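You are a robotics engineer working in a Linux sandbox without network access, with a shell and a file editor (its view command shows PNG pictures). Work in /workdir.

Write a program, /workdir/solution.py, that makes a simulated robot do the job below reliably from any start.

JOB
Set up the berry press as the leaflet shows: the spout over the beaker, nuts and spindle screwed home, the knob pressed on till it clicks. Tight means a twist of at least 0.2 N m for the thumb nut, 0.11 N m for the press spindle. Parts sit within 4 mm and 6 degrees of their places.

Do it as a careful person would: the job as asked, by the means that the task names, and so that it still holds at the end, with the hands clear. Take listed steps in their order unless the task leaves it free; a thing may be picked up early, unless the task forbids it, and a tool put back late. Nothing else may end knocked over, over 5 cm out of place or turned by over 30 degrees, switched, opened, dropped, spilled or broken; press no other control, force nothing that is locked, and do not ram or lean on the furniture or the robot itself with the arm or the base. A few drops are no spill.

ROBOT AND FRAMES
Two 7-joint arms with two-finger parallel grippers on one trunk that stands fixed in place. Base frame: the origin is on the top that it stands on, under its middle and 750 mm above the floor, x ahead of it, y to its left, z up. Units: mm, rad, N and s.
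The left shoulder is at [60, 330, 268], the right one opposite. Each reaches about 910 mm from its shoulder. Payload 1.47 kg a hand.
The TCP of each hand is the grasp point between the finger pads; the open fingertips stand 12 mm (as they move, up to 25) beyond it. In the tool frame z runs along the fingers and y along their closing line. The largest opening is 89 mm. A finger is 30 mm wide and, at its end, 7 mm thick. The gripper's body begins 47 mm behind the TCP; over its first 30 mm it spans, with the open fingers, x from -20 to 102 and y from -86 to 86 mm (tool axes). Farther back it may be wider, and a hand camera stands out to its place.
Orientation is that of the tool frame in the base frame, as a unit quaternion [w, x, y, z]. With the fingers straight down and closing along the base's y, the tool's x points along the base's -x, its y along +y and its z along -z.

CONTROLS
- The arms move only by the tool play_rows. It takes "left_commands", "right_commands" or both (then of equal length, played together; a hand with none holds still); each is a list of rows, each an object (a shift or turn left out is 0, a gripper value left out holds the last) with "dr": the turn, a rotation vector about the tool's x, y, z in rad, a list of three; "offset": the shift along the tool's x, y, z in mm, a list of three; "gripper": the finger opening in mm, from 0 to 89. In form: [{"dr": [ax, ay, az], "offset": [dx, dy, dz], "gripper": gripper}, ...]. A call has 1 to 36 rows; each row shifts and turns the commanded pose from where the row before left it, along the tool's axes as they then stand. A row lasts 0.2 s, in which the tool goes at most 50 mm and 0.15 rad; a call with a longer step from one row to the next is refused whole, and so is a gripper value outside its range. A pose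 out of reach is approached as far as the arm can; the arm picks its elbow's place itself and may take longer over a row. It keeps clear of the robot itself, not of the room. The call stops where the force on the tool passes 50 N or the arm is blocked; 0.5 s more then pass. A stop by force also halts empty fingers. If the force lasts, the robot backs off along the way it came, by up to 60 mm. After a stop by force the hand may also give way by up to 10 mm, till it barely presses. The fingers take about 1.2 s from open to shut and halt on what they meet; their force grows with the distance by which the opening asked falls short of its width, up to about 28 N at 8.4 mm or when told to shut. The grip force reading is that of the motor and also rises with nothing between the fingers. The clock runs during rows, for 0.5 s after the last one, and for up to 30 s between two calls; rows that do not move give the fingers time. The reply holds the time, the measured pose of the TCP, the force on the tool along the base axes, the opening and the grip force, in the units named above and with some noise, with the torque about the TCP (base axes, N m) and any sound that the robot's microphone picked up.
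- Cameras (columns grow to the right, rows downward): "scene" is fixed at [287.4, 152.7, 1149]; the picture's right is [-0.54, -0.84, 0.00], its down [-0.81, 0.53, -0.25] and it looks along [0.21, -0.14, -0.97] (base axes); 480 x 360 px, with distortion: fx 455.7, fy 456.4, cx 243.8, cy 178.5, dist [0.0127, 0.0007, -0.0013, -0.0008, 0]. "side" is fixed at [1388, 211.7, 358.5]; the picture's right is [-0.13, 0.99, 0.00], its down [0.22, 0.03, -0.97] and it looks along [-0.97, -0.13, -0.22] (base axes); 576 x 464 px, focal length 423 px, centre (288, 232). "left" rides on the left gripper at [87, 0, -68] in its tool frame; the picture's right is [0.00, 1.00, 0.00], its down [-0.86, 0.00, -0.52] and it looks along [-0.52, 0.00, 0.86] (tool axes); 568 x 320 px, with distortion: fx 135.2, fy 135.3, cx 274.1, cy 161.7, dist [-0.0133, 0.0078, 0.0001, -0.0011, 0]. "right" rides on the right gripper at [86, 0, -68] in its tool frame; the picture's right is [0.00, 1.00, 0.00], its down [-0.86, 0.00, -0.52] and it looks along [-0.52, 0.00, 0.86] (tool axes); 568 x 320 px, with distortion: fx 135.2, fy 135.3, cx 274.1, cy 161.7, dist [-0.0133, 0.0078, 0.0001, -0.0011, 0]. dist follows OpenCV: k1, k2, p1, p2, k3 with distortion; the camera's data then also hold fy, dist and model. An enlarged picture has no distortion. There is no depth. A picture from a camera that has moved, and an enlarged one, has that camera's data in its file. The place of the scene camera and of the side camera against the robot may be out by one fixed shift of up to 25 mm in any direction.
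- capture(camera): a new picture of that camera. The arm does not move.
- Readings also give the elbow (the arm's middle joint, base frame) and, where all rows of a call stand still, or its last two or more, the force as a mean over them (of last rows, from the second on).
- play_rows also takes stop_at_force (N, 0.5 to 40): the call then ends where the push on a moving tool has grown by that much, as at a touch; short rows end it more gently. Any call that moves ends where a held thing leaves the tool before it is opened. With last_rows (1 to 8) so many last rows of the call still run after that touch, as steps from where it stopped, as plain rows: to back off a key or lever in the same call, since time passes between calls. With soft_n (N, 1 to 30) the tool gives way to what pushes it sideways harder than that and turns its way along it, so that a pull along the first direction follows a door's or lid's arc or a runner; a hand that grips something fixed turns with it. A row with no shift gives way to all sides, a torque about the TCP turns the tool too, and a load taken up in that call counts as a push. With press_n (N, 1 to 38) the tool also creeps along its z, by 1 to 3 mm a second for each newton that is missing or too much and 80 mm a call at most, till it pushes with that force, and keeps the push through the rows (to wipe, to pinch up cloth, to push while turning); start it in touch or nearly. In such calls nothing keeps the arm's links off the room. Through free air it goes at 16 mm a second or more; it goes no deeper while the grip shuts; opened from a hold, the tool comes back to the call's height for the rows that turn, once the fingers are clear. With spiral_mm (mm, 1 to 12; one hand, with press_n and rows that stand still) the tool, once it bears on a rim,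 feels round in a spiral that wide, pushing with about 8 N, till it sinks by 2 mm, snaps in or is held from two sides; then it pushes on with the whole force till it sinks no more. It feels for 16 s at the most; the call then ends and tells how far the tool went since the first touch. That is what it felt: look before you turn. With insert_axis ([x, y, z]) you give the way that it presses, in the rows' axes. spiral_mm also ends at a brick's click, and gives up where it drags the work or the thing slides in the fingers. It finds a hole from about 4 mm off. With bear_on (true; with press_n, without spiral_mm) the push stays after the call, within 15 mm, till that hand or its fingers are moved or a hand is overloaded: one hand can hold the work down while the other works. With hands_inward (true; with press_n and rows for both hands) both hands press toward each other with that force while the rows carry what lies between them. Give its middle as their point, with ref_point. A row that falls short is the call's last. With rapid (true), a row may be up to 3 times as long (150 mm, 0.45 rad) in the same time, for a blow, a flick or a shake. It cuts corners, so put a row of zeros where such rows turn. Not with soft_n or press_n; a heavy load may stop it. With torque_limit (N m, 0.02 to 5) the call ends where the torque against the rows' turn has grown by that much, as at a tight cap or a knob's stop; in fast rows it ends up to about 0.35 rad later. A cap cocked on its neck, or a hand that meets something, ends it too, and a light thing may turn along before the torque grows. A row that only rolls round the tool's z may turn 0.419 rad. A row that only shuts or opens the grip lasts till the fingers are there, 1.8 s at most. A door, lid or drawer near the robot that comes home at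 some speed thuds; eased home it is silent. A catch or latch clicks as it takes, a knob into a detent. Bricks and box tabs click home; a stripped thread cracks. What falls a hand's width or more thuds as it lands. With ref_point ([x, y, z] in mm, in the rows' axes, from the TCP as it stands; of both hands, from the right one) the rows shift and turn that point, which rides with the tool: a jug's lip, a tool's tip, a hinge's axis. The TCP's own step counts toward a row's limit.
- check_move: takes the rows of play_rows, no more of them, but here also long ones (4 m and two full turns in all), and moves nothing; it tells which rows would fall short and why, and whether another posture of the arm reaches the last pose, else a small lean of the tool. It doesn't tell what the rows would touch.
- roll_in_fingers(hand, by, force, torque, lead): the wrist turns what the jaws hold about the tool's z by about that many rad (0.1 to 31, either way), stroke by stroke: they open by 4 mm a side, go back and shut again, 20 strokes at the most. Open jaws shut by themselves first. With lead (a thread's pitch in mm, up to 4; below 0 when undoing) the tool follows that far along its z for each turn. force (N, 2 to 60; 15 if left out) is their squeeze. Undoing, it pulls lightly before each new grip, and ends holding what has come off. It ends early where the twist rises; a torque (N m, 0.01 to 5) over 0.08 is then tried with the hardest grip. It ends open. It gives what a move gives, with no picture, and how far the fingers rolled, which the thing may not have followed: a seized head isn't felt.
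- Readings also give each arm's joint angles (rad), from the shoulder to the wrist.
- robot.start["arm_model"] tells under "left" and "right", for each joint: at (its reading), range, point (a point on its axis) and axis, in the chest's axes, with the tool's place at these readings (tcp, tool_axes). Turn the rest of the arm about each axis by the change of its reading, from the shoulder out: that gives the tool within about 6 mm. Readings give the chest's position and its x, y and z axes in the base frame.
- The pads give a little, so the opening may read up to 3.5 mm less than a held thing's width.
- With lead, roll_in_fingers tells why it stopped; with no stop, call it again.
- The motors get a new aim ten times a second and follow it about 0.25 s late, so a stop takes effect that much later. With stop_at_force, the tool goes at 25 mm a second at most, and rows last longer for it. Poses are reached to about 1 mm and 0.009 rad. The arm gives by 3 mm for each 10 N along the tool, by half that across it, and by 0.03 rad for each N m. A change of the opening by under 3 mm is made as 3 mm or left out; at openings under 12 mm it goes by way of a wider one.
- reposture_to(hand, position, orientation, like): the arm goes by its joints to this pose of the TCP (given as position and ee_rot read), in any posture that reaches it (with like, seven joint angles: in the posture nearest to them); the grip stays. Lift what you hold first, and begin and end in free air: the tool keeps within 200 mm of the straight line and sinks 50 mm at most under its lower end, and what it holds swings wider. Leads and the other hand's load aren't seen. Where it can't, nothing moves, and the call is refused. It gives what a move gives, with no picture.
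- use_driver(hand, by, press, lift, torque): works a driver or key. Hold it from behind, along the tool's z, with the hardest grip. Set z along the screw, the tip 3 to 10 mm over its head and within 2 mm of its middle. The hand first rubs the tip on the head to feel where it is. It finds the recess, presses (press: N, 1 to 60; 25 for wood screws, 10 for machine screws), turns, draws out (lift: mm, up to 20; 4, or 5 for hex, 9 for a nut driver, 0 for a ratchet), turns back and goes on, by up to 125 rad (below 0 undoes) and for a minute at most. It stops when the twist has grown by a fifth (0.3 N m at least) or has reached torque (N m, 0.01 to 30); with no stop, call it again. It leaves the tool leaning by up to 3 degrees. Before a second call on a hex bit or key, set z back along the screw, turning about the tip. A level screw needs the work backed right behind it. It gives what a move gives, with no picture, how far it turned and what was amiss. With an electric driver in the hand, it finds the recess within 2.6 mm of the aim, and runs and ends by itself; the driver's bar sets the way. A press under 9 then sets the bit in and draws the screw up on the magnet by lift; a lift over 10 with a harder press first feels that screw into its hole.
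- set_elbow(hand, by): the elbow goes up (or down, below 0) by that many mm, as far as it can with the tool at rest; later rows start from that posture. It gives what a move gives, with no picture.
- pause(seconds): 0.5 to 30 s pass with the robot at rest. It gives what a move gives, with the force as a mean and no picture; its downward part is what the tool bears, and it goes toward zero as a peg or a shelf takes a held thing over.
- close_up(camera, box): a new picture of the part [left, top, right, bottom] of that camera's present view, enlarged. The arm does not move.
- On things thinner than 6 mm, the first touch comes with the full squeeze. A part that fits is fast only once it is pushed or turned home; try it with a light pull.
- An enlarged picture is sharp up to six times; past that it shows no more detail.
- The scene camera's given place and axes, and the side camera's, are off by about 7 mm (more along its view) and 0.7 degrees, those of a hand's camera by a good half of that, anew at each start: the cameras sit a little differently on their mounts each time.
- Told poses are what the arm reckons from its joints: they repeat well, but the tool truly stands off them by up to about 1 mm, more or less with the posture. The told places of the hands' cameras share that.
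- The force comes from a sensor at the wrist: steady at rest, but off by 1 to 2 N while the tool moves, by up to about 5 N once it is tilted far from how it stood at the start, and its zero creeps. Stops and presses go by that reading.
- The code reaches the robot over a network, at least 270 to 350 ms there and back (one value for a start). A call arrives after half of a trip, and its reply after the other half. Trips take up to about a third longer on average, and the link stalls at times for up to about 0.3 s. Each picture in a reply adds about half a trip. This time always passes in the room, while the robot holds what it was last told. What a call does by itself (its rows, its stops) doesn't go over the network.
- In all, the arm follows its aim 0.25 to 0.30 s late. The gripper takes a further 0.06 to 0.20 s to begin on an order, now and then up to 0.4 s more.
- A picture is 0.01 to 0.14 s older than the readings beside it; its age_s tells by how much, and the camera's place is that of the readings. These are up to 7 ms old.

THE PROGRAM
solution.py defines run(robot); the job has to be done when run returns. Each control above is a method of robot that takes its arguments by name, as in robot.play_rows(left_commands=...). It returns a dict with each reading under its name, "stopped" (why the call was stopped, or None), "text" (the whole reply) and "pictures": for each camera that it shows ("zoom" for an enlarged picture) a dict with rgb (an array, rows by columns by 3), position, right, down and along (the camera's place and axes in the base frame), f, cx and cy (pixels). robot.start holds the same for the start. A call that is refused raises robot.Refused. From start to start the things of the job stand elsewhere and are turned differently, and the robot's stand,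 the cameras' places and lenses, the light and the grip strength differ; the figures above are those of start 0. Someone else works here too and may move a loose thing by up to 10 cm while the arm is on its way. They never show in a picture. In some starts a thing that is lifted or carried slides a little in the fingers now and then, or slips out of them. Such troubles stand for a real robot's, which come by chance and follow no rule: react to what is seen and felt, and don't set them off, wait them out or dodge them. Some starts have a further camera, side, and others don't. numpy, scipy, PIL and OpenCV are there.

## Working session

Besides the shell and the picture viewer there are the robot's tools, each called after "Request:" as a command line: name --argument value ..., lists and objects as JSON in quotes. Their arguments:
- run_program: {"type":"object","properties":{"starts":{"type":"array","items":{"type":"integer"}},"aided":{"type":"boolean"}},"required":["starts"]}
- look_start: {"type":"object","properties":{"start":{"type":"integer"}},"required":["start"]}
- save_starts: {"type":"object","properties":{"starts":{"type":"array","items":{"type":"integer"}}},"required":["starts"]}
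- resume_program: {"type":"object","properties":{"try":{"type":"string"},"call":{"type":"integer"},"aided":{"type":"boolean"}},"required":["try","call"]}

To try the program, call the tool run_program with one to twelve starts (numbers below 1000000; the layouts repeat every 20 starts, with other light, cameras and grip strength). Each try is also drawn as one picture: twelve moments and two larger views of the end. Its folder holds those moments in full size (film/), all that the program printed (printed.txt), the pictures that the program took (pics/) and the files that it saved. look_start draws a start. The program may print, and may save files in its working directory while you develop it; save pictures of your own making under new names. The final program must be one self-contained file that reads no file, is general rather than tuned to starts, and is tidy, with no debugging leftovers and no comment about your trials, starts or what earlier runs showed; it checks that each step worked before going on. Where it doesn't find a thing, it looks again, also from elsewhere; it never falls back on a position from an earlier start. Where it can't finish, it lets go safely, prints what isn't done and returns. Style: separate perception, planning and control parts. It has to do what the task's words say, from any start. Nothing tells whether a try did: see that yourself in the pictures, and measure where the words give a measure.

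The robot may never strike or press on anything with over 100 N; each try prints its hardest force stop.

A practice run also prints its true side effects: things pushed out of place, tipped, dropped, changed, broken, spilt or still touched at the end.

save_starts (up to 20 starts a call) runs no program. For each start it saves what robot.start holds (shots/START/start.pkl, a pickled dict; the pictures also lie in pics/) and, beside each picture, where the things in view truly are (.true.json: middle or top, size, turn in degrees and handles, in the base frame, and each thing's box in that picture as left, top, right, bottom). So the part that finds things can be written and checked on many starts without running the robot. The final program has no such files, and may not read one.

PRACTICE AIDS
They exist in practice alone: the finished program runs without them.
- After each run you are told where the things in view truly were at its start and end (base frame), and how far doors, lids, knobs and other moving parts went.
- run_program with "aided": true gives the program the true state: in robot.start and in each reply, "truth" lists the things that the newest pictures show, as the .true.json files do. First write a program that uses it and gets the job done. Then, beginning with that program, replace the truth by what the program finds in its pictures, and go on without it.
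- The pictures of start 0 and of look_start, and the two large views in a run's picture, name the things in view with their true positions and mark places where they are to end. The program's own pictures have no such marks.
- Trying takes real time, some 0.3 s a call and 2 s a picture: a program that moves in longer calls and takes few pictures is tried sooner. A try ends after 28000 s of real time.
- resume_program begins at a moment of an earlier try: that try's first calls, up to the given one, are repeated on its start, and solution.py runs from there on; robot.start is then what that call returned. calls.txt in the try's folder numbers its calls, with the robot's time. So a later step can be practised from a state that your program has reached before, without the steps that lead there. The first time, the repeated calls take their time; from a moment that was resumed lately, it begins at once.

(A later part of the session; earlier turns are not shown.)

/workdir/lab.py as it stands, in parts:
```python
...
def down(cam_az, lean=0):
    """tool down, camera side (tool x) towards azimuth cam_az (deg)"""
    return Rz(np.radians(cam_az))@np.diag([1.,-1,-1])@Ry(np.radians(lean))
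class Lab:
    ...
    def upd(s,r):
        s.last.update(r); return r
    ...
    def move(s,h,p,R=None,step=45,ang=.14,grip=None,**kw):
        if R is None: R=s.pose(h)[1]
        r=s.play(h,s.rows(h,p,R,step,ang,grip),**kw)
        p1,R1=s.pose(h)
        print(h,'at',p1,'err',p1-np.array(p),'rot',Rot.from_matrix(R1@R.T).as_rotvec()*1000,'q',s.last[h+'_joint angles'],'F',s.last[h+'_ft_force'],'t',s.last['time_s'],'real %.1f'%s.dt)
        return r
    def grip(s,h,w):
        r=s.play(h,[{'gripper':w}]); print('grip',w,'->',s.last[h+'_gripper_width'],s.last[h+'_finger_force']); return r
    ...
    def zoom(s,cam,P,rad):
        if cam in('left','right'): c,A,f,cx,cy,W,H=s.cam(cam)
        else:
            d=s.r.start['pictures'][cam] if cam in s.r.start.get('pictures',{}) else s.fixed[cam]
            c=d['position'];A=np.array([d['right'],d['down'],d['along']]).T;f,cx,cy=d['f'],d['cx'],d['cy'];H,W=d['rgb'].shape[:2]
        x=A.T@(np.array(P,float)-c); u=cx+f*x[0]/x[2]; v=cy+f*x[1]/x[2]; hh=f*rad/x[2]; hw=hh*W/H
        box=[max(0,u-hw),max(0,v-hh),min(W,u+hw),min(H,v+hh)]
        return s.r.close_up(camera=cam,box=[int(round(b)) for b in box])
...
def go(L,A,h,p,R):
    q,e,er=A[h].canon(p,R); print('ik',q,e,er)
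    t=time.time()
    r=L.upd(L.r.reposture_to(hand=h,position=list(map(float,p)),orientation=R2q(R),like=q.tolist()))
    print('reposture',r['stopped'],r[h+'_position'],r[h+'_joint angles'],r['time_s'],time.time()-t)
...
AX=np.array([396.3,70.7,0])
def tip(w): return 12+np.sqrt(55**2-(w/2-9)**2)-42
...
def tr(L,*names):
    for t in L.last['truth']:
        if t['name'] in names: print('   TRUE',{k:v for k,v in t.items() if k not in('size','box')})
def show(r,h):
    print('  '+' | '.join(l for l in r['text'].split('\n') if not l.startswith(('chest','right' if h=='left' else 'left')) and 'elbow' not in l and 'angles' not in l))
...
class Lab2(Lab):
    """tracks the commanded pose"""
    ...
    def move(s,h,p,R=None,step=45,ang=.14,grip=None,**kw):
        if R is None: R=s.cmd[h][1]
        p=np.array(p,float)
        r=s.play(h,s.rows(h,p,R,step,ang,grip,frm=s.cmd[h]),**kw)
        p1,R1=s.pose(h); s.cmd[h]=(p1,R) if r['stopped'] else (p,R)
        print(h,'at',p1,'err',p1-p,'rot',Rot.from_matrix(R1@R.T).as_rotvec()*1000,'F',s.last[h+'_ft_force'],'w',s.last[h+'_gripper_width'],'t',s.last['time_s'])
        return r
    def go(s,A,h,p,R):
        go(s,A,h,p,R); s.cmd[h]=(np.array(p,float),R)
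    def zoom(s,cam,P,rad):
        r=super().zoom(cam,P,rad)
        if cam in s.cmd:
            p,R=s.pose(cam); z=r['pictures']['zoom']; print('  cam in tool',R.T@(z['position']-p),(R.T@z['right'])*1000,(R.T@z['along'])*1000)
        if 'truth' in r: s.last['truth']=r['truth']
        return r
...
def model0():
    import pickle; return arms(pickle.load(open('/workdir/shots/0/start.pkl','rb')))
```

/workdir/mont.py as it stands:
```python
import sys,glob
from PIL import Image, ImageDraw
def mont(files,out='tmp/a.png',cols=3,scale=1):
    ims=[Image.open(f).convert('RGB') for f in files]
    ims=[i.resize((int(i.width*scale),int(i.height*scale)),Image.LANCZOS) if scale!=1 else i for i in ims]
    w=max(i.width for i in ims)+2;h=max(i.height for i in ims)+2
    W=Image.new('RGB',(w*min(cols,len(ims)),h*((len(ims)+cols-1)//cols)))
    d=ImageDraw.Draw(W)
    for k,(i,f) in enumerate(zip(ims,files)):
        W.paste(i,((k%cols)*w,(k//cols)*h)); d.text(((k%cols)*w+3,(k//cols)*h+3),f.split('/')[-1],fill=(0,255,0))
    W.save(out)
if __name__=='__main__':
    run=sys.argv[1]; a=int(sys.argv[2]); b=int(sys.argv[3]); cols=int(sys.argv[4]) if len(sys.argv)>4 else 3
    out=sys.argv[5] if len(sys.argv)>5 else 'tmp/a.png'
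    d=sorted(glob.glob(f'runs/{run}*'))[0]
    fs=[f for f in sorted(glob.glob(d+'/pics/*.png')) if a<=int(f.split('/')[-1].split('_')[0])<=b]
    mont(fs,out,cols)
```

```bash
cd /workdir; ls runs/006_start0/pics | grep png | tr '\n' ' '; grep -n "basket" runs/005_start0/printed.txt | cut -c1-200 | head; grep -n -B8 -A3 "held thing" runs/005_start0/printed.txt | cut -c1-220; cat shots/0/pics/000_scene.true.json | head -c 2500
```

```text
139_zoom.png 143_zoom.png 147_zoom.png 148_zoom.png 151_zoom.png 154_zoom.png 157_zoom.png 163_zoom.png 167_zoom.png 171_zoom.png 172_zoom.png 175_zoom.png 178_zoom.png 180_zoom.png 187_zoom.png 190_zoom.png 195_zoom.png 196_zoom.png 198_zoom.png 201_zoom.png 131:   TRUE {'name': 'currant basket', 'centre': [474.0, -125.0, 42.0], 'yaw': -124.0, 'tilt': 0, 'foot_top_z': [12.0, 72.0]}
134:   TRUE {'name': 'currant basket', 'centre': [474.0, -125.0, 42.0], 'yaw': -124.0, 'tilt': 0, 'foot_top_z': [12.0, 72.0]}
138:   TRUE {'name': 'currant basket', 'centre': [474.0, -125.0, 42.0], 'yaw': -124.0, 'tilt': 0, 'foot_top_z': [12.0, 72.0]}
113-ik [ 0.84  0.37 -0.    1.35 -0.    1.42 -1.52] 0.0015553487481032564 1.2274641052608942e-06
114-reposture None [449.5, -101.3, 299.6] [0.796, 0.374, 0.052, 1.349, -0.019, 1.422, -1.504] 162.8 4.485588788986206
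115-left at [ 450.2 -101.4  140.8] err [ 0.97 -0.17  1.13] rot [ 0.77 -1.85 -5.82] q [0.813, 0.454, 0.028, 1.689, -0.016, 0.998, -1.513] F [0.0, 0.1, 0.4] t 164.4 real 1.8
116-left at [ 448.9 -101.2  139.3] err [-0.33  0.03 -0.37] rot [-5.99  4.01  3.11] q [0.81, 0.452, 0.03, 1.698, -0.009, 0.99, -1.511] F [-0.3, -0.3, 0.3] t 165.5 real 1.0
117-left at [ 449.4 -101.2   79.4] err [ 0.17  0.03 -0.27] rot [ 0.77 -1.85  3.11] q [0.806, 0.541, 0.035, 1.745, -0.026, 0.855, -1.499] F [-0.4, -0.4, 0.5] t 167.1 real 1.8
118-  time_s: 167.1 | left_position: [449.4, -101.2, 79.4] | left_ee_rot: [0.001, -0.384, 0.923, 0.0] | left_ft_force: [-0.4, -0.4, 0.5] | left_ft_torque: [0.07, -0.06, 0.0] | left_gripper_width: 24.0 | left_finger_force
119-grip 0 -> 5.1 26.5
120-  time_s: 168.7 | left_position: [449.2, -101.3, 79.1] | left_ee_rot: [0.001, -0.384, 0.923, 0.0] | left_ft_force: [-0.7, -0.6, 0.4] | left_mean force: [-0.5, -0.33, 0.68] | left_ft_torque: [0.0, -0.04, -0.01] | left
121:STOPPED stopped in row 3 (left hand): the held thing left the tool; the commanded pose is now the measured one
122-left at [ 449.2 -101.1  120.5] err [-0.03  0.13  0.83] rot [ 1.53 -3.7  -5.82] q [0.799, 0.476, 0.044, 1.717, -0.03, 0.946, -1.504] F [-0.4, -0.5, 0.6] t 170.7 real 3.9
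123:  time_s: 170.7 | left_position: [449.2, -101.1, 120.5] | left_ee_rot: [0.002, -0.38, 0.925, 0.0] | left_ft_force: [-0.4, -0.5, 0.6] | left_ft_torque: [0.07, -0.07, 0.0] | left_gripper_width: 0.0 | left_finger_force:
124-  time_s: 172.6 | left_position: [449.2, -101.1, 120.3] | left_ee_rot: [0.002, -0.38, 0.925, 0.0] | left_ft_force: [-0.3, -0.4, 0.5] | left_mean force: [-0.37, -0.43, 0.56] | left_ft_torque: [0.06, -0.05, 0.0] | left
125-left at [ 449.  -100.6  299.6] err [-0.23  0.63 -0.4 ] rot [ 0.77 -1.85  4.95] q [0.778, 0.367, 0.077, 1.36, -0.03, 1.417, -1.497] F [0.1, -0.5, -0.3] t 174.2 real 2.5
126-ik [ 0.64 -0.33 -0.    2.16  0.    1.3  -1.71] 4.950242182973048e-05 9.998830312740194e-08
{"time_s": 0.0, "things": [{"name": "juice beaker", "centre": [366.0, -248.0, 32.0], "size": [46.0, 46.0, 40.0], "yaw": -33.0, "tilt": 0, "foot_top_z": [12.0, 52.0], "box": [347, 165, 368, 187]}, {"name": "juice pan", "centre": [245.0, -53.0, 24.0], "size": [124.0, 154.0, 24.0], "yaw": -135.0, "tilt": 0, "foot_top_z": [12.0, 36.0], "box": [298, 227, 349, 291]}, {"name": "currant basket", "centre": [479.0, -131.0, 42.0], "size": [90.0, 88.0, 60.0], "yaw": -125.0, "tilt": 0, "foot_top_z": [12.0, 72.0], "box": [276, 143, 314, 183]}, {"name": "pressing plate", "centre": [686.0, 177.0, 30.0], "size": [81.0, 79.0, 36.0], "yaw": -23.0, "tilt": 0, "foot_top_z": [12.0, 48.0], "box": [137, 150, 168, 180]}, {"name": "cross beam", "centre": [549.0, 286.0, 19.0], "size": [202.0, 39.0, 14.0], "yaw": 126.0, "tilt": 0, "foot_top_z": [12.0, 26.0], "box": [121, 194, 162, 270]}, {"name": "thumb nut", "centre": [602.0, 98.0, 20.0], "size": [28.0, 28.0, 16.0], "yaw": 153.0, "tilt": 0, "foot_top_z": [12.0, 28.0], "box": [189, 169, 200, 180]}, {"name": "thumb nut", "centre": [701.0, 295.0, 20.0], "size":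 [28.0, 28.0, 16.0], "yaw": 25.0, "tilt": 0, "foot_top_z": [12.0, 28.0], "box": [103, 178, 115, 190]}, {"name": "press spindle", "centre": [561.0, 8.0, 22.0], "size": [25.0, 22.0, 77.0], "yaw": 91.0, "tilt": 85, "foot_top_z": [8.0, 36.0], "box": [223, 156, 242, 182]}, {"name": "star knob", "centre": [590.0, -52.0, 25.0], "size": [52.0, 52.0, 26.0], "yaw": -42.0, "tilt": 0, "foot_top_z": [12.0, 38.0], "box": [236, 136, 256, 157]}, {"name": "nutcracker lever", "centre": [190.0, 723.0, 218.0], "handles": [[185.0, 717.0, 303.0]], "moves": "turns", "axis": [0.8, -0.6, 0.0], "pivot": [198.0, 733.0, 70.0], "now": 95.0, "shut_open": [95.0, 0.0]}, {"name": "spinner lid", "centre": [503.0, 649.0, 156.0], "handles": [[593.0, 560.0, 156.0]], "moves": "turns", "axis": [-0.71, -0.71, 0.0], "pivot": [412.0, 740.0, 155.0], "now": -0.0, "shut_open": [0.0, 100.0], "box": [-3, 268, 44, 363]}, {"name": "spinner basket", "centre": [499.0, 654.0, 80.0], "moves": "turns", "axis": [0.0, 0.0, 1.0], "pivot": [499.0, 654.0, 50.0], "now": -0.0, "shut_open": [0.0, 360.0], "box": [33, 300, 50, 361]}, {"name": "salad spinner", "centre": [500.0, 667.0, 79.0], "size": [249.0, 239.0, 158.0], "yaw": 45.0, "tilt": 0, "foot_top_z": [0.0, 158.0], "box": [15, 286, 67, 363]}, {"name": "nutcracker", "centre": [269.0, 828.0, 41.0], "size": [150.0, 340.0, 82.0], "yaw": 143.0, "tilt": 0, "foot_top_z": [0.0, 82.0]}, {"name"
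```

```bash
cd /workdir; python3 mont.py 006 139 151 3; cat runs/006_start0/calls.txt | sed -n 108,125p | cut -c1-200
```

```text
108 158.1 s play_rows
109 162.4 s reposture_to
110 164.0 s play_rows
111 165.7 s play_rows
112 167.5 s play_rows
113 168.9 s play_rows
114 169.2 s close_up
115 171.2 s play_rows
116 173.0 s pause
117 173.3 s close_up
118 175.2 s play_rows
119 178.0 s reposture_to
120 179.7 s play_rows
121 180.0 s close_up
122 180.5 s close_up
123 183.4 s play_rows
124 183.7 s close_up
125 186.1 s play_rows
```

View /workdir/tmp/a.png

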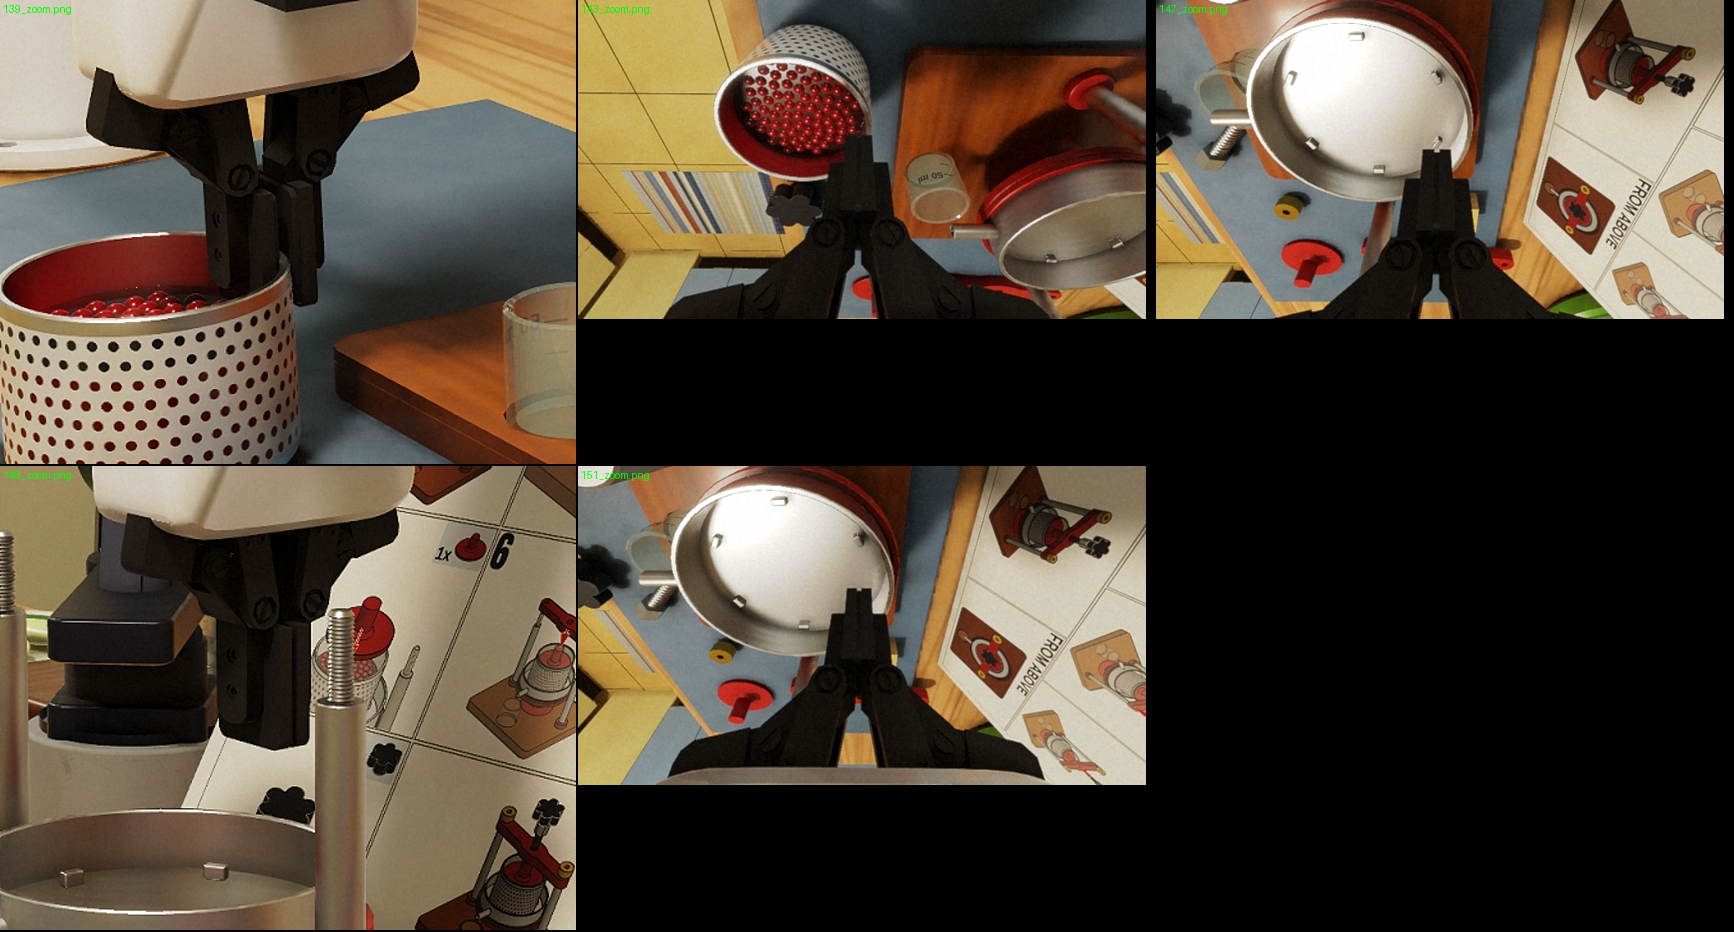

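```bash
cd /workdir; cat > solution.py <<'EOF'
import os,sys,time
sys.path.insert(0,'/workdir')
from lab import *
def run(robot):
    L=Lab2(robot);A=model0();h='left'
    def where(name,k=0,near=None):
        c=[np.array(t['centre']) for t in L.last['truth'] if t['name']==name]
        if near is not None: c.sort(key=lambda x:np.linalg.norm(x[:2]-near[:2]))
        return c[k]*[1,1,0]
    def pick(P,az,w0,w,name,lean=0):
        P=np.array(P,float);R=down(az,lean)
        L.go(A,h,[P[0],P[1],300] if not lean else P-R[:,2]*200,R); L.move(h,P-R[:,2]*60,R,grip=w0)
        L.move(h,P,R,step=15); L.grip(h,w)
        L.move(h,P+Z*6,R,step=2); L.zoom('side',P-Z*20,75); tr(L,name)
        L.move(h,P+Z*40,R,step=8); show(L.upd(robot.pause(seconds=1)),h);  L.zoom(h,P+Z*25,75); tr(L,name); L.move(h,P-R[:,2]*220,R)
        return L.last[h+'_gripper_width']>2
    def place(P,az,w0,name,up=12,lean=0):
        P=np.array(P,float);R=down(az,lean)
        L.go(A,h,[P[0],P[1],300],R); L.move(h,P+Z*up,R)
        L.zoom(h,P+Z*-15,75); L.zoom('side',P-Z*20,75); tr(L,name)
        show(L.move(h,P-Z*8,R,step=2,stop_at_force=7),h); L.zoom(h,P+Z*-15,75); tr(L,name)
        L.grip(h,w0); L.move(h,[P[0],P[1],300],R); L.zoom('side',P-Z*20,75); tr(L,name)
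    for i in range(3):
        L.zoom('scene',[479,-131,30],300); c=where('currant basket')
        if pick(c+VV*42.1+Z*(52.5+tip(6)),-135,24,0,'currant basket'): break
    else: return
    place(AX+VV*42.1+Z*(75+40.5+tip(6)),-135,20,'currant basket')
    L.go(A,h,[686,177,300],down(-45)); L.move(h,[686,177,70],down(-45),grip=60); L.zoom(h,[686,177,20],150); tr(L,'pressing plate');c=where('pressing plate');L.move(h,[686,177,200],down(-45))
    if not pick([c[0],c[1],12+16+tip(22)],-45,50,0,'pressing plate'): return
    place(AX+Z*(113+16+tip(22)),-45,36,'pressing plate',up=30)
    L.go(A,h,[549,286,300],down(-54.4)); L.zoom(h,[549,286,20],150); tr(L,'cross beam')
    pick([548.7,285.9,13.5+tip(39)],-54.4,64,0,'cross beam'); place(AX+Z*(161.6+1.5+tip(39)),44.73,56,'cross beam',up=32)
EOF
```

```text
(no output)
```

Request:
resume_program --try "006_start0" --call 118 --aided true

```text
start 0: the program ran to its end; ended at 270 s after 64 calls; force stops 0; side effects: none; picture: runs/007_start0/film.png
truly, at the start (base frame, mm): juice beaker middle [366.0, -248.0, 32.0], turned -33.0 degrees; juice pan middle [245.0, -53.0, 24.0], turned -135.0 degrees; currant basket middle [479.0, -131.0, 42.0], turned -125.0 degrees; pressing plate middle [686.0, 177.0, 30.0], turned -23.0 degrees; cross beam middle [549.0, 286.0, 19.0], turned 126.0 degrees; thumb nut middle [602.0, 98.0, 20.0], turned 153.0 degrees; thumb nut middle [701.0, 295.0, 20.0], turned 25.0 degrees; press spindle middle [561.0, 8.0, 22.0], turned 91.0 degrees; star knob middle [590.0, -52.0, 25.0], turned -42.0 degrees; nutcracker lever middle [190.0, 723.0, 218.0], turned to 95.0 degrees (shut 95.0, open 0.0); spinner lid middle [503.0, 649.0, 156.0], turned to -0.0 degrees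 (shut 0.0, open 100.0); spinner basket middle [499.0, 654.0, 80.0], turned to -0.0 degrees (shut 0.0, open 360.0); salad spinner middle [500.0, 667.0, 79.0], turned 45.0 degrees; nutcracker middle [269.0, 828.0, 41.0], turned 143.0 degrees; walnut middle [90.0, 674.0, 20.0], turned 46.0 degrees; walnut middle [62.0, 650.0, 20.0], turned 47.0 degrees
truly, at the end (base frame, mm): juice beaker middle [464.0, 3.0, 44.0], turned -32.0 degrees; juice pan middle [407.0, 59.0, 84.0], turned 46.0 degrees; currant basket middle [321.0, 165.0, 56.0], turned -132.0 degrees; pressing plate middle [398.0, 68.0, 94.0], turned -19.0 degrees; cross beam middle [396.0, 71.0, 169.0], turned -135.0 degrees; thumb nut middle [602.0, 98.0, 20.0], turned 153.0 degrees; thumb nut middle [701.0, 295.0, 20.0], turned 25.0 degrees; press spindle middle [561.0, 8.0, 22.0], turned 91.0 degrees; star knob middle [590.0, -52.0, 25.0], turned -42.0 degrees; press stand middle [414.0, 53.0, 101.0], turned 45.0 degrees; press work board middle [435.0, 32.0, 17.0], turned 45.0 degrees; press leaflet middle [221.0, 245.0, 133.0], turned 46.0 degrees
truly, parts that move: nutcracker lever turns from 95 (shut) to 0 (open) degrees: 95 at the start, 95 to 95 on the way, 95 at the end; spinner lid turns from 0 (shut) to 100 (open) degrees: -0 at the start, -0 to -0 on the way, -0 at the end; spinner basket turns from 0 (shut) to 360 (open) degrees: -0 at the start, -0 to -0 on the way, -0 at the end
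 TRUE {'name': 'cross beam', 'centre': [549.0, 286.0, 25.0], 'yaw': 126.0, 'tilt': 0, 'foot_top_z': [18.0, 32.0]}
left at [549.1 286.   77.4] err [ 0.4   0.1  -0.09] rot [ 1.78 -0.91  2.49] F [-0.2, -0.3, -1.5] w 39.3 t 251.8
  time_s: 253.6 | left_position: [549.0, 286.0, 77.8] | left_ee_rot: [0.0, 0.89, -0.456, 0.0] | left_ft_force: [-0.2, -0.3, -1.7] | left_mean force: [-0.13, -0.35, -1.68] | left_ft_torque: [0.05, -0.03, 0.0] | left_gripper_width: 39.3 | left_finger_force: 27.8
  cam in tool [ 86.84   0.03 -68.7 ] [  -1.06 1000.03    1.5 ] [-519.44   -1.88  854.5 ]
   TRUE {'name': 'cross beam', 'centre': [549.0, 286.0, 59.0], 'yaw': 126.0, 'tilt': 0, 'foot_top_z': [52.0, 66.0]}
left at [548.5 286.  257. ] err [-0.2   0.1  -0.49] rot [1.83 3.56 2.49] F [-0.7, 0.1, -2.0] w 39.3 t 255.7
ik [ 0.66 -0.18  0.    2.03  0.    1.29  1.44] 5.889668447413019e-06 1.9909631441619684e-08
reposture None [396.2, 70.4, 300.6] [0.639, -0.182, 0.016, 2.026, 0.005, 1.299, 1.431] 259.3 6.1544060707092285
left at [396.4  70.8 219.1] err [0.1  0.1  0.01] rot [-1.52  3.7  -2.95] F [-0.3, -0.2, -1.6] w 39.3 t 260.7
  cam in tool [ 86.3    0.51 -68.72] [ -0.6  999.96   1.79] [-515.89   -1.79  856.72]
   TRUE {'name': 'cross beam', 'centre': [396.0, 70.0, 200.0], 'yaw': -136.0, 'tilt': 0, 'foot_top_z': [193.0, 208.0]}
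STOPPED stopped in row 19 (left hand): the force on the tool changed by as much as was asked; the commanded pose now lies on the row's line, as far along as the tool got
left at [396.7  71.  187.8] err [0.4  0.3  8.71] rot [-1.52  3.7  -2.95] F [-1.0, -0.2, -1.3] w 39.3 t 266.2
  time_s: 266.2 | left_position: [396.7, 71.0, 187.8] | left_ee_rot: [0.0, 0.925, 0.379, -0.002] | left_ft_force: [-1.0, -0.2, -1.3] | left_ft_torque: [0.06, -0.11, 0.03] | left_gripper_width: 39.3 | left_finger_force: 27.7 | left joints allow a turn about the tool's z of: [4.538, -1.571] | stopped in row 19 (left hand): the force on the tool changed by as much as was asked; the commanded pose now lies on the row's line, as far along as the tool got
  cam in tool [ 86.37   0.29 -68.92] [  0.25 999.95   2.38] [-516.45   -1.93  856.32]
   TRUE {'name': 'cross beam', 'centre': [396.0, 71.0, 169.0], 'yaw': -135.0, 'tilt': 0, 'foot_top_z': [162.0, 176.0]}
grip 56 -> 56.1 0.1
left at [396.3  71.  300. ] err [0.  0.3 0. ] rot [-1.52  3.7  -1.1 ] F [-0.8, -0.2, 0.3] w 56.1 t 269.3
   TRUE {'name': 'cross beam', 'centre': [396.0, 71.0, 169.0], 'yaw': -135.0, 'tilt': 0, 'foot_top_z': [162.0, 176.0]}
```

```bash
cd /workdir; cut -c1-200 runs/007_start0/printed.txt | head -40; ls runs/007_start0/pics | grep png | tr '\n' ' '; python3 mont.py 007 0 175 3
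```

```text
ik [ 0.84  0.37 -0.    1.36 -0.    1.42 -1.52] 0.0015250541773485018 1.2120610948617496e-06
reposture None [449.2, -100.8, 299.6] [0.775, 0.37, 0.082, 1.356, -0.03, 1.419, -1.501] 176.9 1.8150665760040283
left at [ 449.  -100.1  137.4] err [-0.23  0.13  0.23] rot [1.85 0.77 0.49] F [-0.5, -0.6, 0.1] w 24.0 t 178.7
left at [ 453.3 -104.1   86.7] err [ 4.07 -3.87  9.53] rot [ -8.8  -10.14  -3.2 ] F [4.1, -3.0, 11.1] w 23.1 t 181.0
grip 0 -> 7.5 28.0
left at [ 453.4 -102.    93.6] err [ 4.17 -1.77 10.43] rot [-4.78 -4.14 -1.36] F [2.3, 0.3, 14.0] w 6.0 t 183.9
   TRUE {'name': 'currant basket', 'centre': [423.0, -71.0, 60.0], 'yaw': -113.0, 'tilt': 5, 'foot_top_z': [25.0, 95.0]}
left at [448.9 -99.7 116.8] err [-0.33  0.53 -0.37] rot [-2.93 -3.38 -1.36] F [-0.2, -0.8, -2.6] w 4.8 t 186.2
  time_s: 187.9 | left_position: [449.1, -99.9, 116.9] | left_ee_rot: [-0.001, -0.382, 0.924, 0.0] | left_ft_force: [-0.3, -0.2, -2.5] | left_mean force: [-0.34, -0.49, -2.53] | left_ft_torque: [-0.05
  cam in tool [ 86.54  -0.49 -68.74] [ -1.33 999.99  -2.04] [-518.62    1.04  855.04]
   TRUE {'name': 'currant basket', 'centre': [420.0, -70.0, 80.0], 'yaw': -113.0, 'tilt': 0, 'foot_top_z': [49.0, 110.0]}
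left at [449.3 -99.8 296.7] err [ 0.07  0.43 -0.47] rot [ 0.32  4.46 -1.36] F [-0.3, -0.5, -2.7] w 4.8 t 190.2
ik [ 0.64 -0.33 -0.    2.16  0.    1.3  -1.71] 4.950242182973048e-05 9.998830312740194e-08
reposture None [366.3, 101.0, 299.9] [0.661, -0.325, -0.017, 2.162, -0.003, 1.306, -1.71] 192.1 3.6647708415985107
left at [369.8  98.  162.5] err [ 3.27 -2.47 10.33] rot [-5.86 -6.75 -3.97] F [-0.8, 0.0, 16.0] w 4.8 t 193.8
  cam in tool [ 86.51  -0.11 -68.76] [  -0.42 1000.03   -1.32] [-518.42    0.84  855.06]
   TRUE {'name': 'currant basket', 'centre': [341.0, 128.0, 126.0], 'yaw': -112.0, 'tilt': 0, 'foot_top_z': [96.0, 156.0]}
STOPPED stopped in row 3 (left hand): the force on the tool changed by as much as was asked; the commanded pose now lies on the row's line, as far along as the tool got
left at [370.8  97.4 162.6] err [ 4.27 -3.07 30.43] rot [ 1.08  2.61 -3.97] F [-0.7, -0.5, -0.9] w 4.8 t 196.1
  time_s: 196.1 | left_position: [370.8, 97.4, 162.6] | left_ee_rot: [-0.001, -0.381, 0.925, 0.001] | left_ft_force: [-0.7, -0.5, -0.9] | left_ft_torque: [-0.02, -0.13, 0.0] | left_gripper_width: 4.8 
  cam in tool [ 86.84  -0.38 -68.91] [   0.57 1000.      0.21] [-519.02    0.18  854.84]
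   TRUE {'name': 'currant basket', 'centre': [341.0, 127.0, 126.0], 'yaw': -112.0, 'tilt': 0, 'foot_top_z': [96.0, 156.0]}
grip 20 -> 20.1 0.0
left at [365.  101.1 300.2] err [-1.53  0.63  0.2 ] rot [-1.85 -0.77 -1.36] F [-0.4, -0.3, 0.0] w 20.1 t 199.6
   TRUE {'name': 'currant basket', 'centre': [321.0, 166.0, 56.0], 'yaw': -132.0, 'tilt': 90, 'foot_top_z': [-3.0, 115.0]}
ik [ 0.24  0.7  -0.    0.84 -0.    1.6  -0.55] 0.00037623090653432983 7.592541797277129e-07
reposture None [686.1, 176.9, 299.9] [0.248, 0.689, -0.014, 0.857, 0.009, 1.592, -0.546] 202.5 3.1899585723876953
left at [685.6 176.5  69.8] err [-0.4 -0.5 -0.2] rot [ 2.61  1.08 -0.49] F [0.0, 0.1, 0.0] w 60.0 t 204.7
  cam in tool [ 86.58   0.09 -69.13] [ -0.21 999.99   2.12] [-516.64   -1.93  856.26]
   TRUE {'name': 'pressing plate', 'centre': [686.0, 177.0, 30.0], 'yaw': -23.0, 'tilt': 0, 'foot_top_z': [12.0, 48.0]}
left at [685.8 176.8 198.8] err [-0.2 -0.2 -1.2] rot [ 1.85 -0.77 -0.49] F [-0.5, -0.3, 0.2] w 60.0 t 207.3
ik [ 0.24  0.7  -0.    0.84 -0.    1.6  -0.55] 0.00037623090653432983 7.592541797277129e-07
reposture None [686.0, 176.8, 299.0] [0.236, 0.693, 0.01, 0.853, -0.009, 1.593, -0.541] 208.9 2.0040414333343506
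left at [686.5 177.3 113.1] err [0.5  0.3  0.14] rot [ 1.08 -2.61 -0.49] F [-0.3, -0.1, 0.3] w 50.1 t 210.8
left at [685.9 177.   52.6] err [-0.1   0.   -0.36] rot [ 1.85 -0.77 -0.49] F [-0.3, -0.3, 0.0] w 50.1 t 213.2
grip 0 -> 21.6 28.4
left at [686.3 176.4  58.3] err [ 0.3  -0.6  -0.66] rot [ 1.85 -0.77 -0.49] F [-0.4, 0.0, -1.8] w 21.6 t 216.4
   TRUE {'name': 'pressing plate', 'centre': [686.0, 177.0, 36.0], 'yaw': -23.0, 'tilt': 0, 'foot_top_z': [18.0, 54.0]}
left at [685.7 177.2  93.3] err [-0.3   0.2   0.34] rot [ 1.85 -0.77 -0.49] F [-0.8, -0.2, -1.4] w 21.6 t 218.7
  time_s: 220.5 | left_position: [685.8, 177.2, 93.3] | left_ee_rot: [-0.001, 0.924, -0.383, 0.0] | left_ft_force: [-0.7, -0.1, -1.5] | left_mean force: [-0.65, -0.17, -1.43] | left_ft_torque: [0.02, 
147_zoom.png 153_zoom.png 157_zoom.png 161_zoom.png 162_zoom.png 165_zoom.png 168_zoom.png 171_zoom.png 179_zoom.png 183_zoom.png 187_zoom.png 188_zoom.png 191_zoom.png 194_zoom.png 196_zoom.png 203_zoom.png 206_zoom.png 211_zoom.png 212_zoom.png 214_zoom.png 217_zoom.png 
```

View /workdir/tmp/a.png

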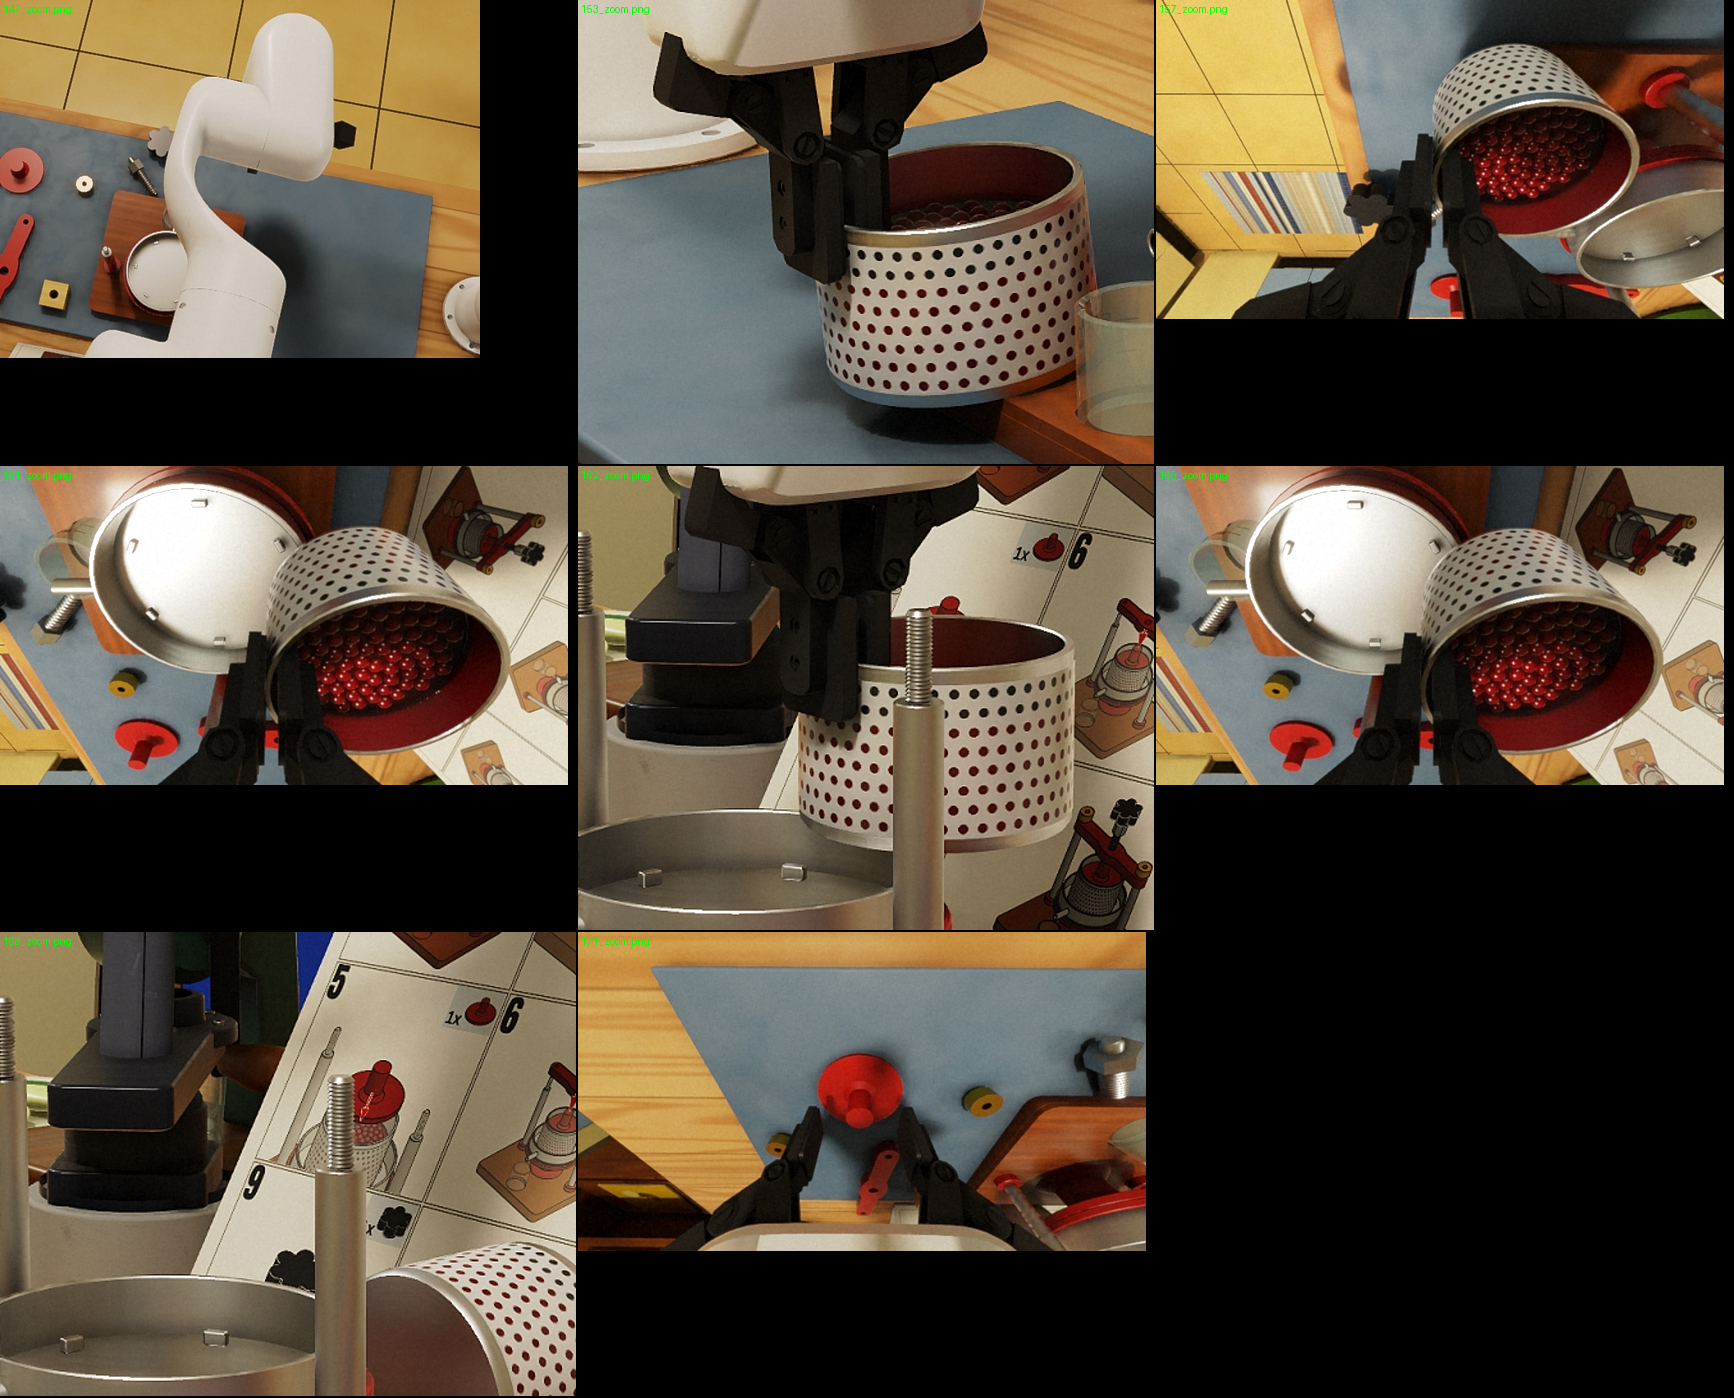

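```bash
cd /workdir; ls runs/007_start0 runs/007_start0/film; cat runs/007_start0/pics/147_zoom.true.json | head -c 1500; sed -n 116,128p runs/007_start0/calls.txt
```

```text
runs/007_start0:
calls.txt
film
film.png
pics
printed.txt
solution.py

runs/007_start0/film:
00_156s.png
01_166s.png
02_175s.png
03_186s.png
04_196s.png
05_207s.png
06_207s.png
07_219s.png
08_233s.png
09_246s.png
10_259s.png
11_270s.png
116 173.0 s pause
117 173.2 s close_up
118 175.4 s play_rows
119 175.7 s close_up
120 176.9 s reposture_to
121 178.7 s play_rows
122 181.0 s play_rows
123 182.5 s play_rows
124 183.9 s play_rows
125 184.2 s close_up
126 186.2 s play_rows
127 187.9 s pause
128 188.2 s close_upcat: runs/007_start0/pics/147_zoom.true.json: No such file or directory
```

View /workdir/runs/007_start0/film.png

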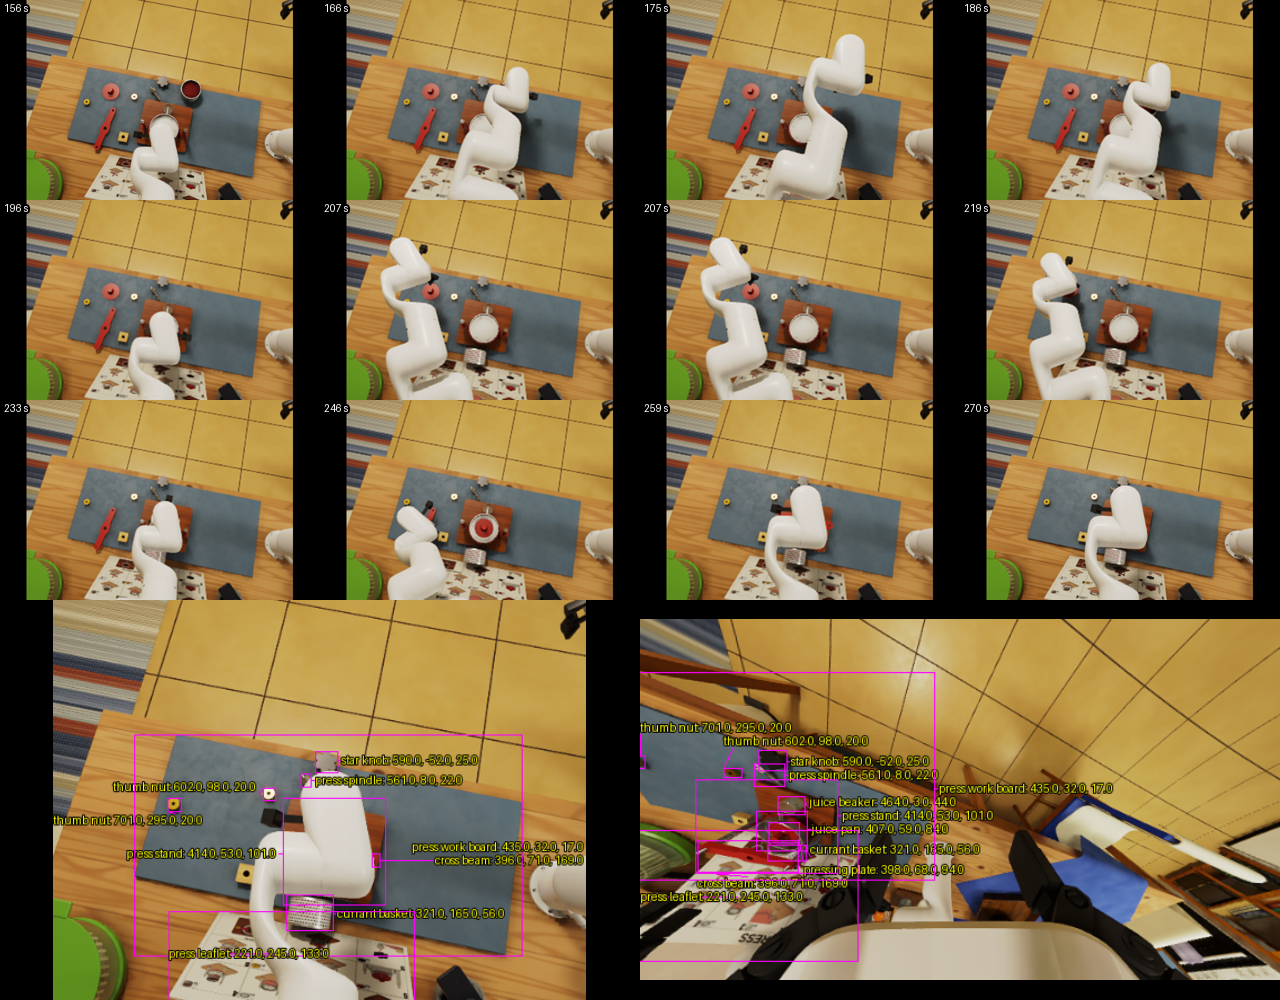

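```bash
cd /workdir; cat > solution.py <<'EOF'
import os,sys,time
sys.path.insert(0,'/workdir')
from lab import *
def run(robot):
    L=Lab2(robot);A=model0();h='left'
    def where(name,k=0,near=None):
        c=[np.array(t['centre']) for t in L.last['truth'] if t['name']==name]
        if near is not None: c.sort(key=lambda x:np.linalg.norm(x[:2]-near[:2]))
        return c[k]*[1,1,0]
    name='currant basket'
    L.zoom('scene',[479,-131,30],300); c=where(name); tr(L,name)
    P=c+VV*42.1+Z*(52.5+tip(6));R=down(-135)
    L.go(A,h,[P[0],P[1],300],R); tr(L,name)
    L.move(h,P+Z*60,R,grip=24); tr(L,name); L.zoom(h,c+Z*40,130); L.zoom('side',c+Z*40,130); tr(L,name)
    L.upd(robot.pause(seconds=2)); tr(L,name)
    L.move(h,P+Z*40,R,grip=24); tr(L,name)
    L.upd(robot.pause(seconds=2)); tr(L,name);L.zoom(h,c+Z*40,130); L.zoom('side',c+Z*40,130)
EOF
```

```text
(no output)
```

Request:
resume_program --try "006_start0" --call 118 --aided true

```text
start 0: the program ran to its end; ended at 187 s after 10 calls; force stops 0; side effects: none; picture: runs/008_start0/film.png
truly, at the start (base frame, mm): juice beaker middle [366.0, -248.0, 32.0], turned -33.0 degrees; juice pan middle [245.0, -53.0, 24.0], turned -135.0 degrees; currant basket middle [479.0, -131.0, 42.0], turned -125.0 degrees; pressing plate middle [686.0, 177.0, 30.0], turned -23.0 degrees; cross beam middle [549.0, 286.0, 19.0], turned 126.0 degrees; thumb nut middle [602.0, 98.0, 20.0], turned 153.0 degrees; thumb nut middle [701.0, 295.0, 20.0], turned 25.0 degrees; press spindle middle [561.0, 8.0, 22.0], turned 91.0 degrees; star knob middle [590.0, -52.0, 25.0], turned -42.0 degrees; nutcracker lever middle [190.0, 723.0, 218.0], turned to 95.0 degrees (shut 95.0, open 0.0);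 spinner lid middle [503.0, 649.0, 156.0], turned to -0.0 degrees (shut 0.0, open 100.0); spinner basket middle [499.0, 654.0, 80.0], turned to -0.0 degrees (shut 0.0, open 360.0); salad spinner middle [500.0, 667.0, 79.0], turned 45.0 degrees; nutcracker middle [269.0, 828.0, 41.0], turned 143.0 degrees; walnut middle [90.0, 674.0, 20.0], turned 46.0 degrees; walnut middle [62.0, 650.0, 20.0], turned 47.0 degrees
truly, at the end (base frame, mm): juice beaker middle [464.0, 3.0, 44.0], turned -32.0 degrees; juice pan middle [407.0, 59.0, 84.0], turned 46.0 degrees; currant basket middle [392.0, -124.0, 52.0], turned -64.0 degrees; pressing plate middle [686.0, 177.0, 30.0], turned -23.0 degrees; cross beam middle [549.0, 286.0, 19.0], turned 126.0 degrees; thumb nut middle [602.0, 98.0, 20.0], turned 153.0 degrees; thumb nut middle [701.0, 295.0, 20.0], turned 25.0 degrees; press spindle middle [561.0, 8.0, 22.0], turned 91.0 degrees; star knob middle [590.0, -52.0, 25.0], turned -42.0 degrees; press work board middle [435.0, 32.0, 17.0], turned 45.0 degrees; press stand middle [414.0, 53.0, 101.0], turned 45.0 degrees; press leaflet middle [226.0, 242.0, 133.0], turned 46.0 degrees
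truly, parts that move: nutcracker lever turns from 95 (shut) to 0 (open) degrees: 95 at the start, 95 to 95 on the way, 95 at the end; spinner lid turns from 0 (shut) to 100 (open) degrees: -0 at the start, -0 to -0 on the way, -0 at the end; spinner basket turns from 0 (shut) to 360 (open) degrees: -0 at the start, -0 to -0 on the way, -0 at the end
   TRUE {'name': 'currant basket', 'centre': [479.0, -130.0, 263.0], 'yaw': -124.0, 'tilt': 1, 'foot_top_z': [232.0, 293.0]}
ik [ 0.84  0.37 -0.    1.36 -0.    1.42 -1.52] 0.0015250541773485018 1.2120610948617496e-06
reposture None [449.2, -100.8, 299.6] [0.775, 0.37, 0.082, 1.356, -0.03, 1.419, -1.501] 176.8 1.6263806819915771
   TRUE {'name': 'currant basket', 'centre': [479.0, -130.0, 262.0], 'yaw': -124.0, 'tilt': 1, 'foot_top_z': [232.0, 293.0]}
left at [ 449.  -100.1  136.9] err [-0.23  0.13 -0.27] rot [1.85 0.76 2.34] F [-0.4, -0.2, 0.0] w 24.0 t 178.6
   TRUE {'name': 'currant basket', 'centre': [392.0, -124.0, 52.0], 'yaw': -64.0, 'tilt': 14, 'foot_top_z': [7.0, 96.0]}
  cam in tool [ 86.71  -0.59 -68.77] [ -2.48 999.99  -1.75] [-517.87    0.25  855.4 ]
   TRUE {'name': 'currant basket', 'centre': [392.0, -124.0, 52.0], 'yaw': -64.0, 'tilt': 14, 'foot_top_z': [7.0, 96.0]}
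   TRUE {'name': 'currant basket', 'centre': [392.0, -124.0, 52.0], 'yaw': -64.0, 'tilt': 14, 'foot_top_z': [7.0, 96.0]}
left at [ 449.3 -100.8  118. ] err [ 0.07 -0.57  0.83] rot [0.   0.   2.34] F [-0.5, -0.7, 0.4] w 24.0 t 183.3
   TRUE {'name': 'currant basket', 'centre': [392.0, -124.0, 52.0], 'yaw': -64.0, 'tilt': 14, 'foot_top_z': [7.0, 96.0]}
   TRUE {'name': 'currant basket', 'centre': [392.0, -124.0, 52.0], 'yaw': -64.0, 'tilt': 14, 'foot_top_z': [7.0, 96.0]}
  cam in tool [ 86.57  -0.31 -68.27] [ -1.92 999.99  -1.35] [-517.94    0.18  855.4 ]
```

```bash
cd /workdir; cat >> lab.py <<'EOF'
class Lab3(Lab2):
    def __init__(s,robot):
        super().__init__(robot); s.A=model0(); s.h='left'
    def where(s,name,near=None):
        c=[np.array(t['centre']) for t in s.last['truth'] if t['name']==name]
        if near is not None: c.sort(key=lambda x:np.linalg.norm(x[:2]-np.array(near[:2])))
        return c[0]*[1,1,0]
    def pick(L,P,az,w0,w,name,lean=0):
        h=L.h;P=np.array(P,float);R=down(az,lean)
        L.go(L.A,h,[P[0],P[1],300] if not lean else P-R[:,2]*200,R); L.move(h,P-R[:,2]*60,R,grip=w0)
        L.move(h,P,R,step=15); L.grip(h,w)
        L.move(h,P+Z*6,R,step=2); L.zoom('side',P-Z*20,60); tr(L,name)
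        L.move(h,P+Z*40,R,step=8); L.zoom(h,P+Z*25,60); tr(L,name); L.move(h,P+Z*220,R)
        return L.last[h+'_gripper_width']>2
    def place(L,P,az,w0,name,up=12,lean=0):
        h=L.h;P=np.array(P,float);R=down(az,lean)
        L.go(L.A,h,[P[0],P[1],300],R); L.move(h,P+Z*up,R)
        L.zoom(h,P+Z*-15,75); L.zoom('side',P-Z*20,75); tr(L,name)
        show(L.move(h,P-Z*8,R,step=2,stop_at_force=7),h); L.zoom(h,P+Z*-15,75); tr(L,name)
        L.grip(h,w0); L.move(h,[P[0],P[1],300],R); L.zoom('side',P-Z*20,75); tr(L,name)
EOF
cat > solution.py <<'EOF'
import os,sys,time
sys.path.insert(0,'/workdir')
from lab import *
def run(robot):
    L=Lab3(robot);A=L.A;h='left'
    print(L.last['left_gripper_width'])
    if L.last['left_gripper_width']<2: return
    L.place(AX+VV*42.1+Z*(75+40.5+tip(6)),-135,20,'currant basket')
    for i in range(2):
        L.go(A,h,[686,177,300],down(-45)); L.zoom(h,[686,177,20],150); tr(L,'pressing plate');c=L.where('pressing plate')
        if L.pick([c[0],c[1],12+16+tip(22)],-45,50,0,'pressing plate'): break
    else: return
    L.place(AX+Z*(113+16+tip(22)),-45,36,'pressing plate',up=30)
    L.go(A,h,[549,286,300],down(-54.4)); L.zoom(h,[549,286,20],150); tr(L,'cross beam')
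    if not L.pick([548.7,285.9,13.5+tip(39)],-54.4,64,0,'cross beam'): return
    L.place(AX+Z*(161.6+1.5+tip(39)),44.73,56,'cross beam',up=32)
    L.zoom('scene',[600,100,20],300); c=L.where('thumb nut',[602,98]); 
    L.pick([c[0],c[1],12+5+tip(28)],-45,50,0,'thumb nut')
EOF
```

```text
(no output)
```

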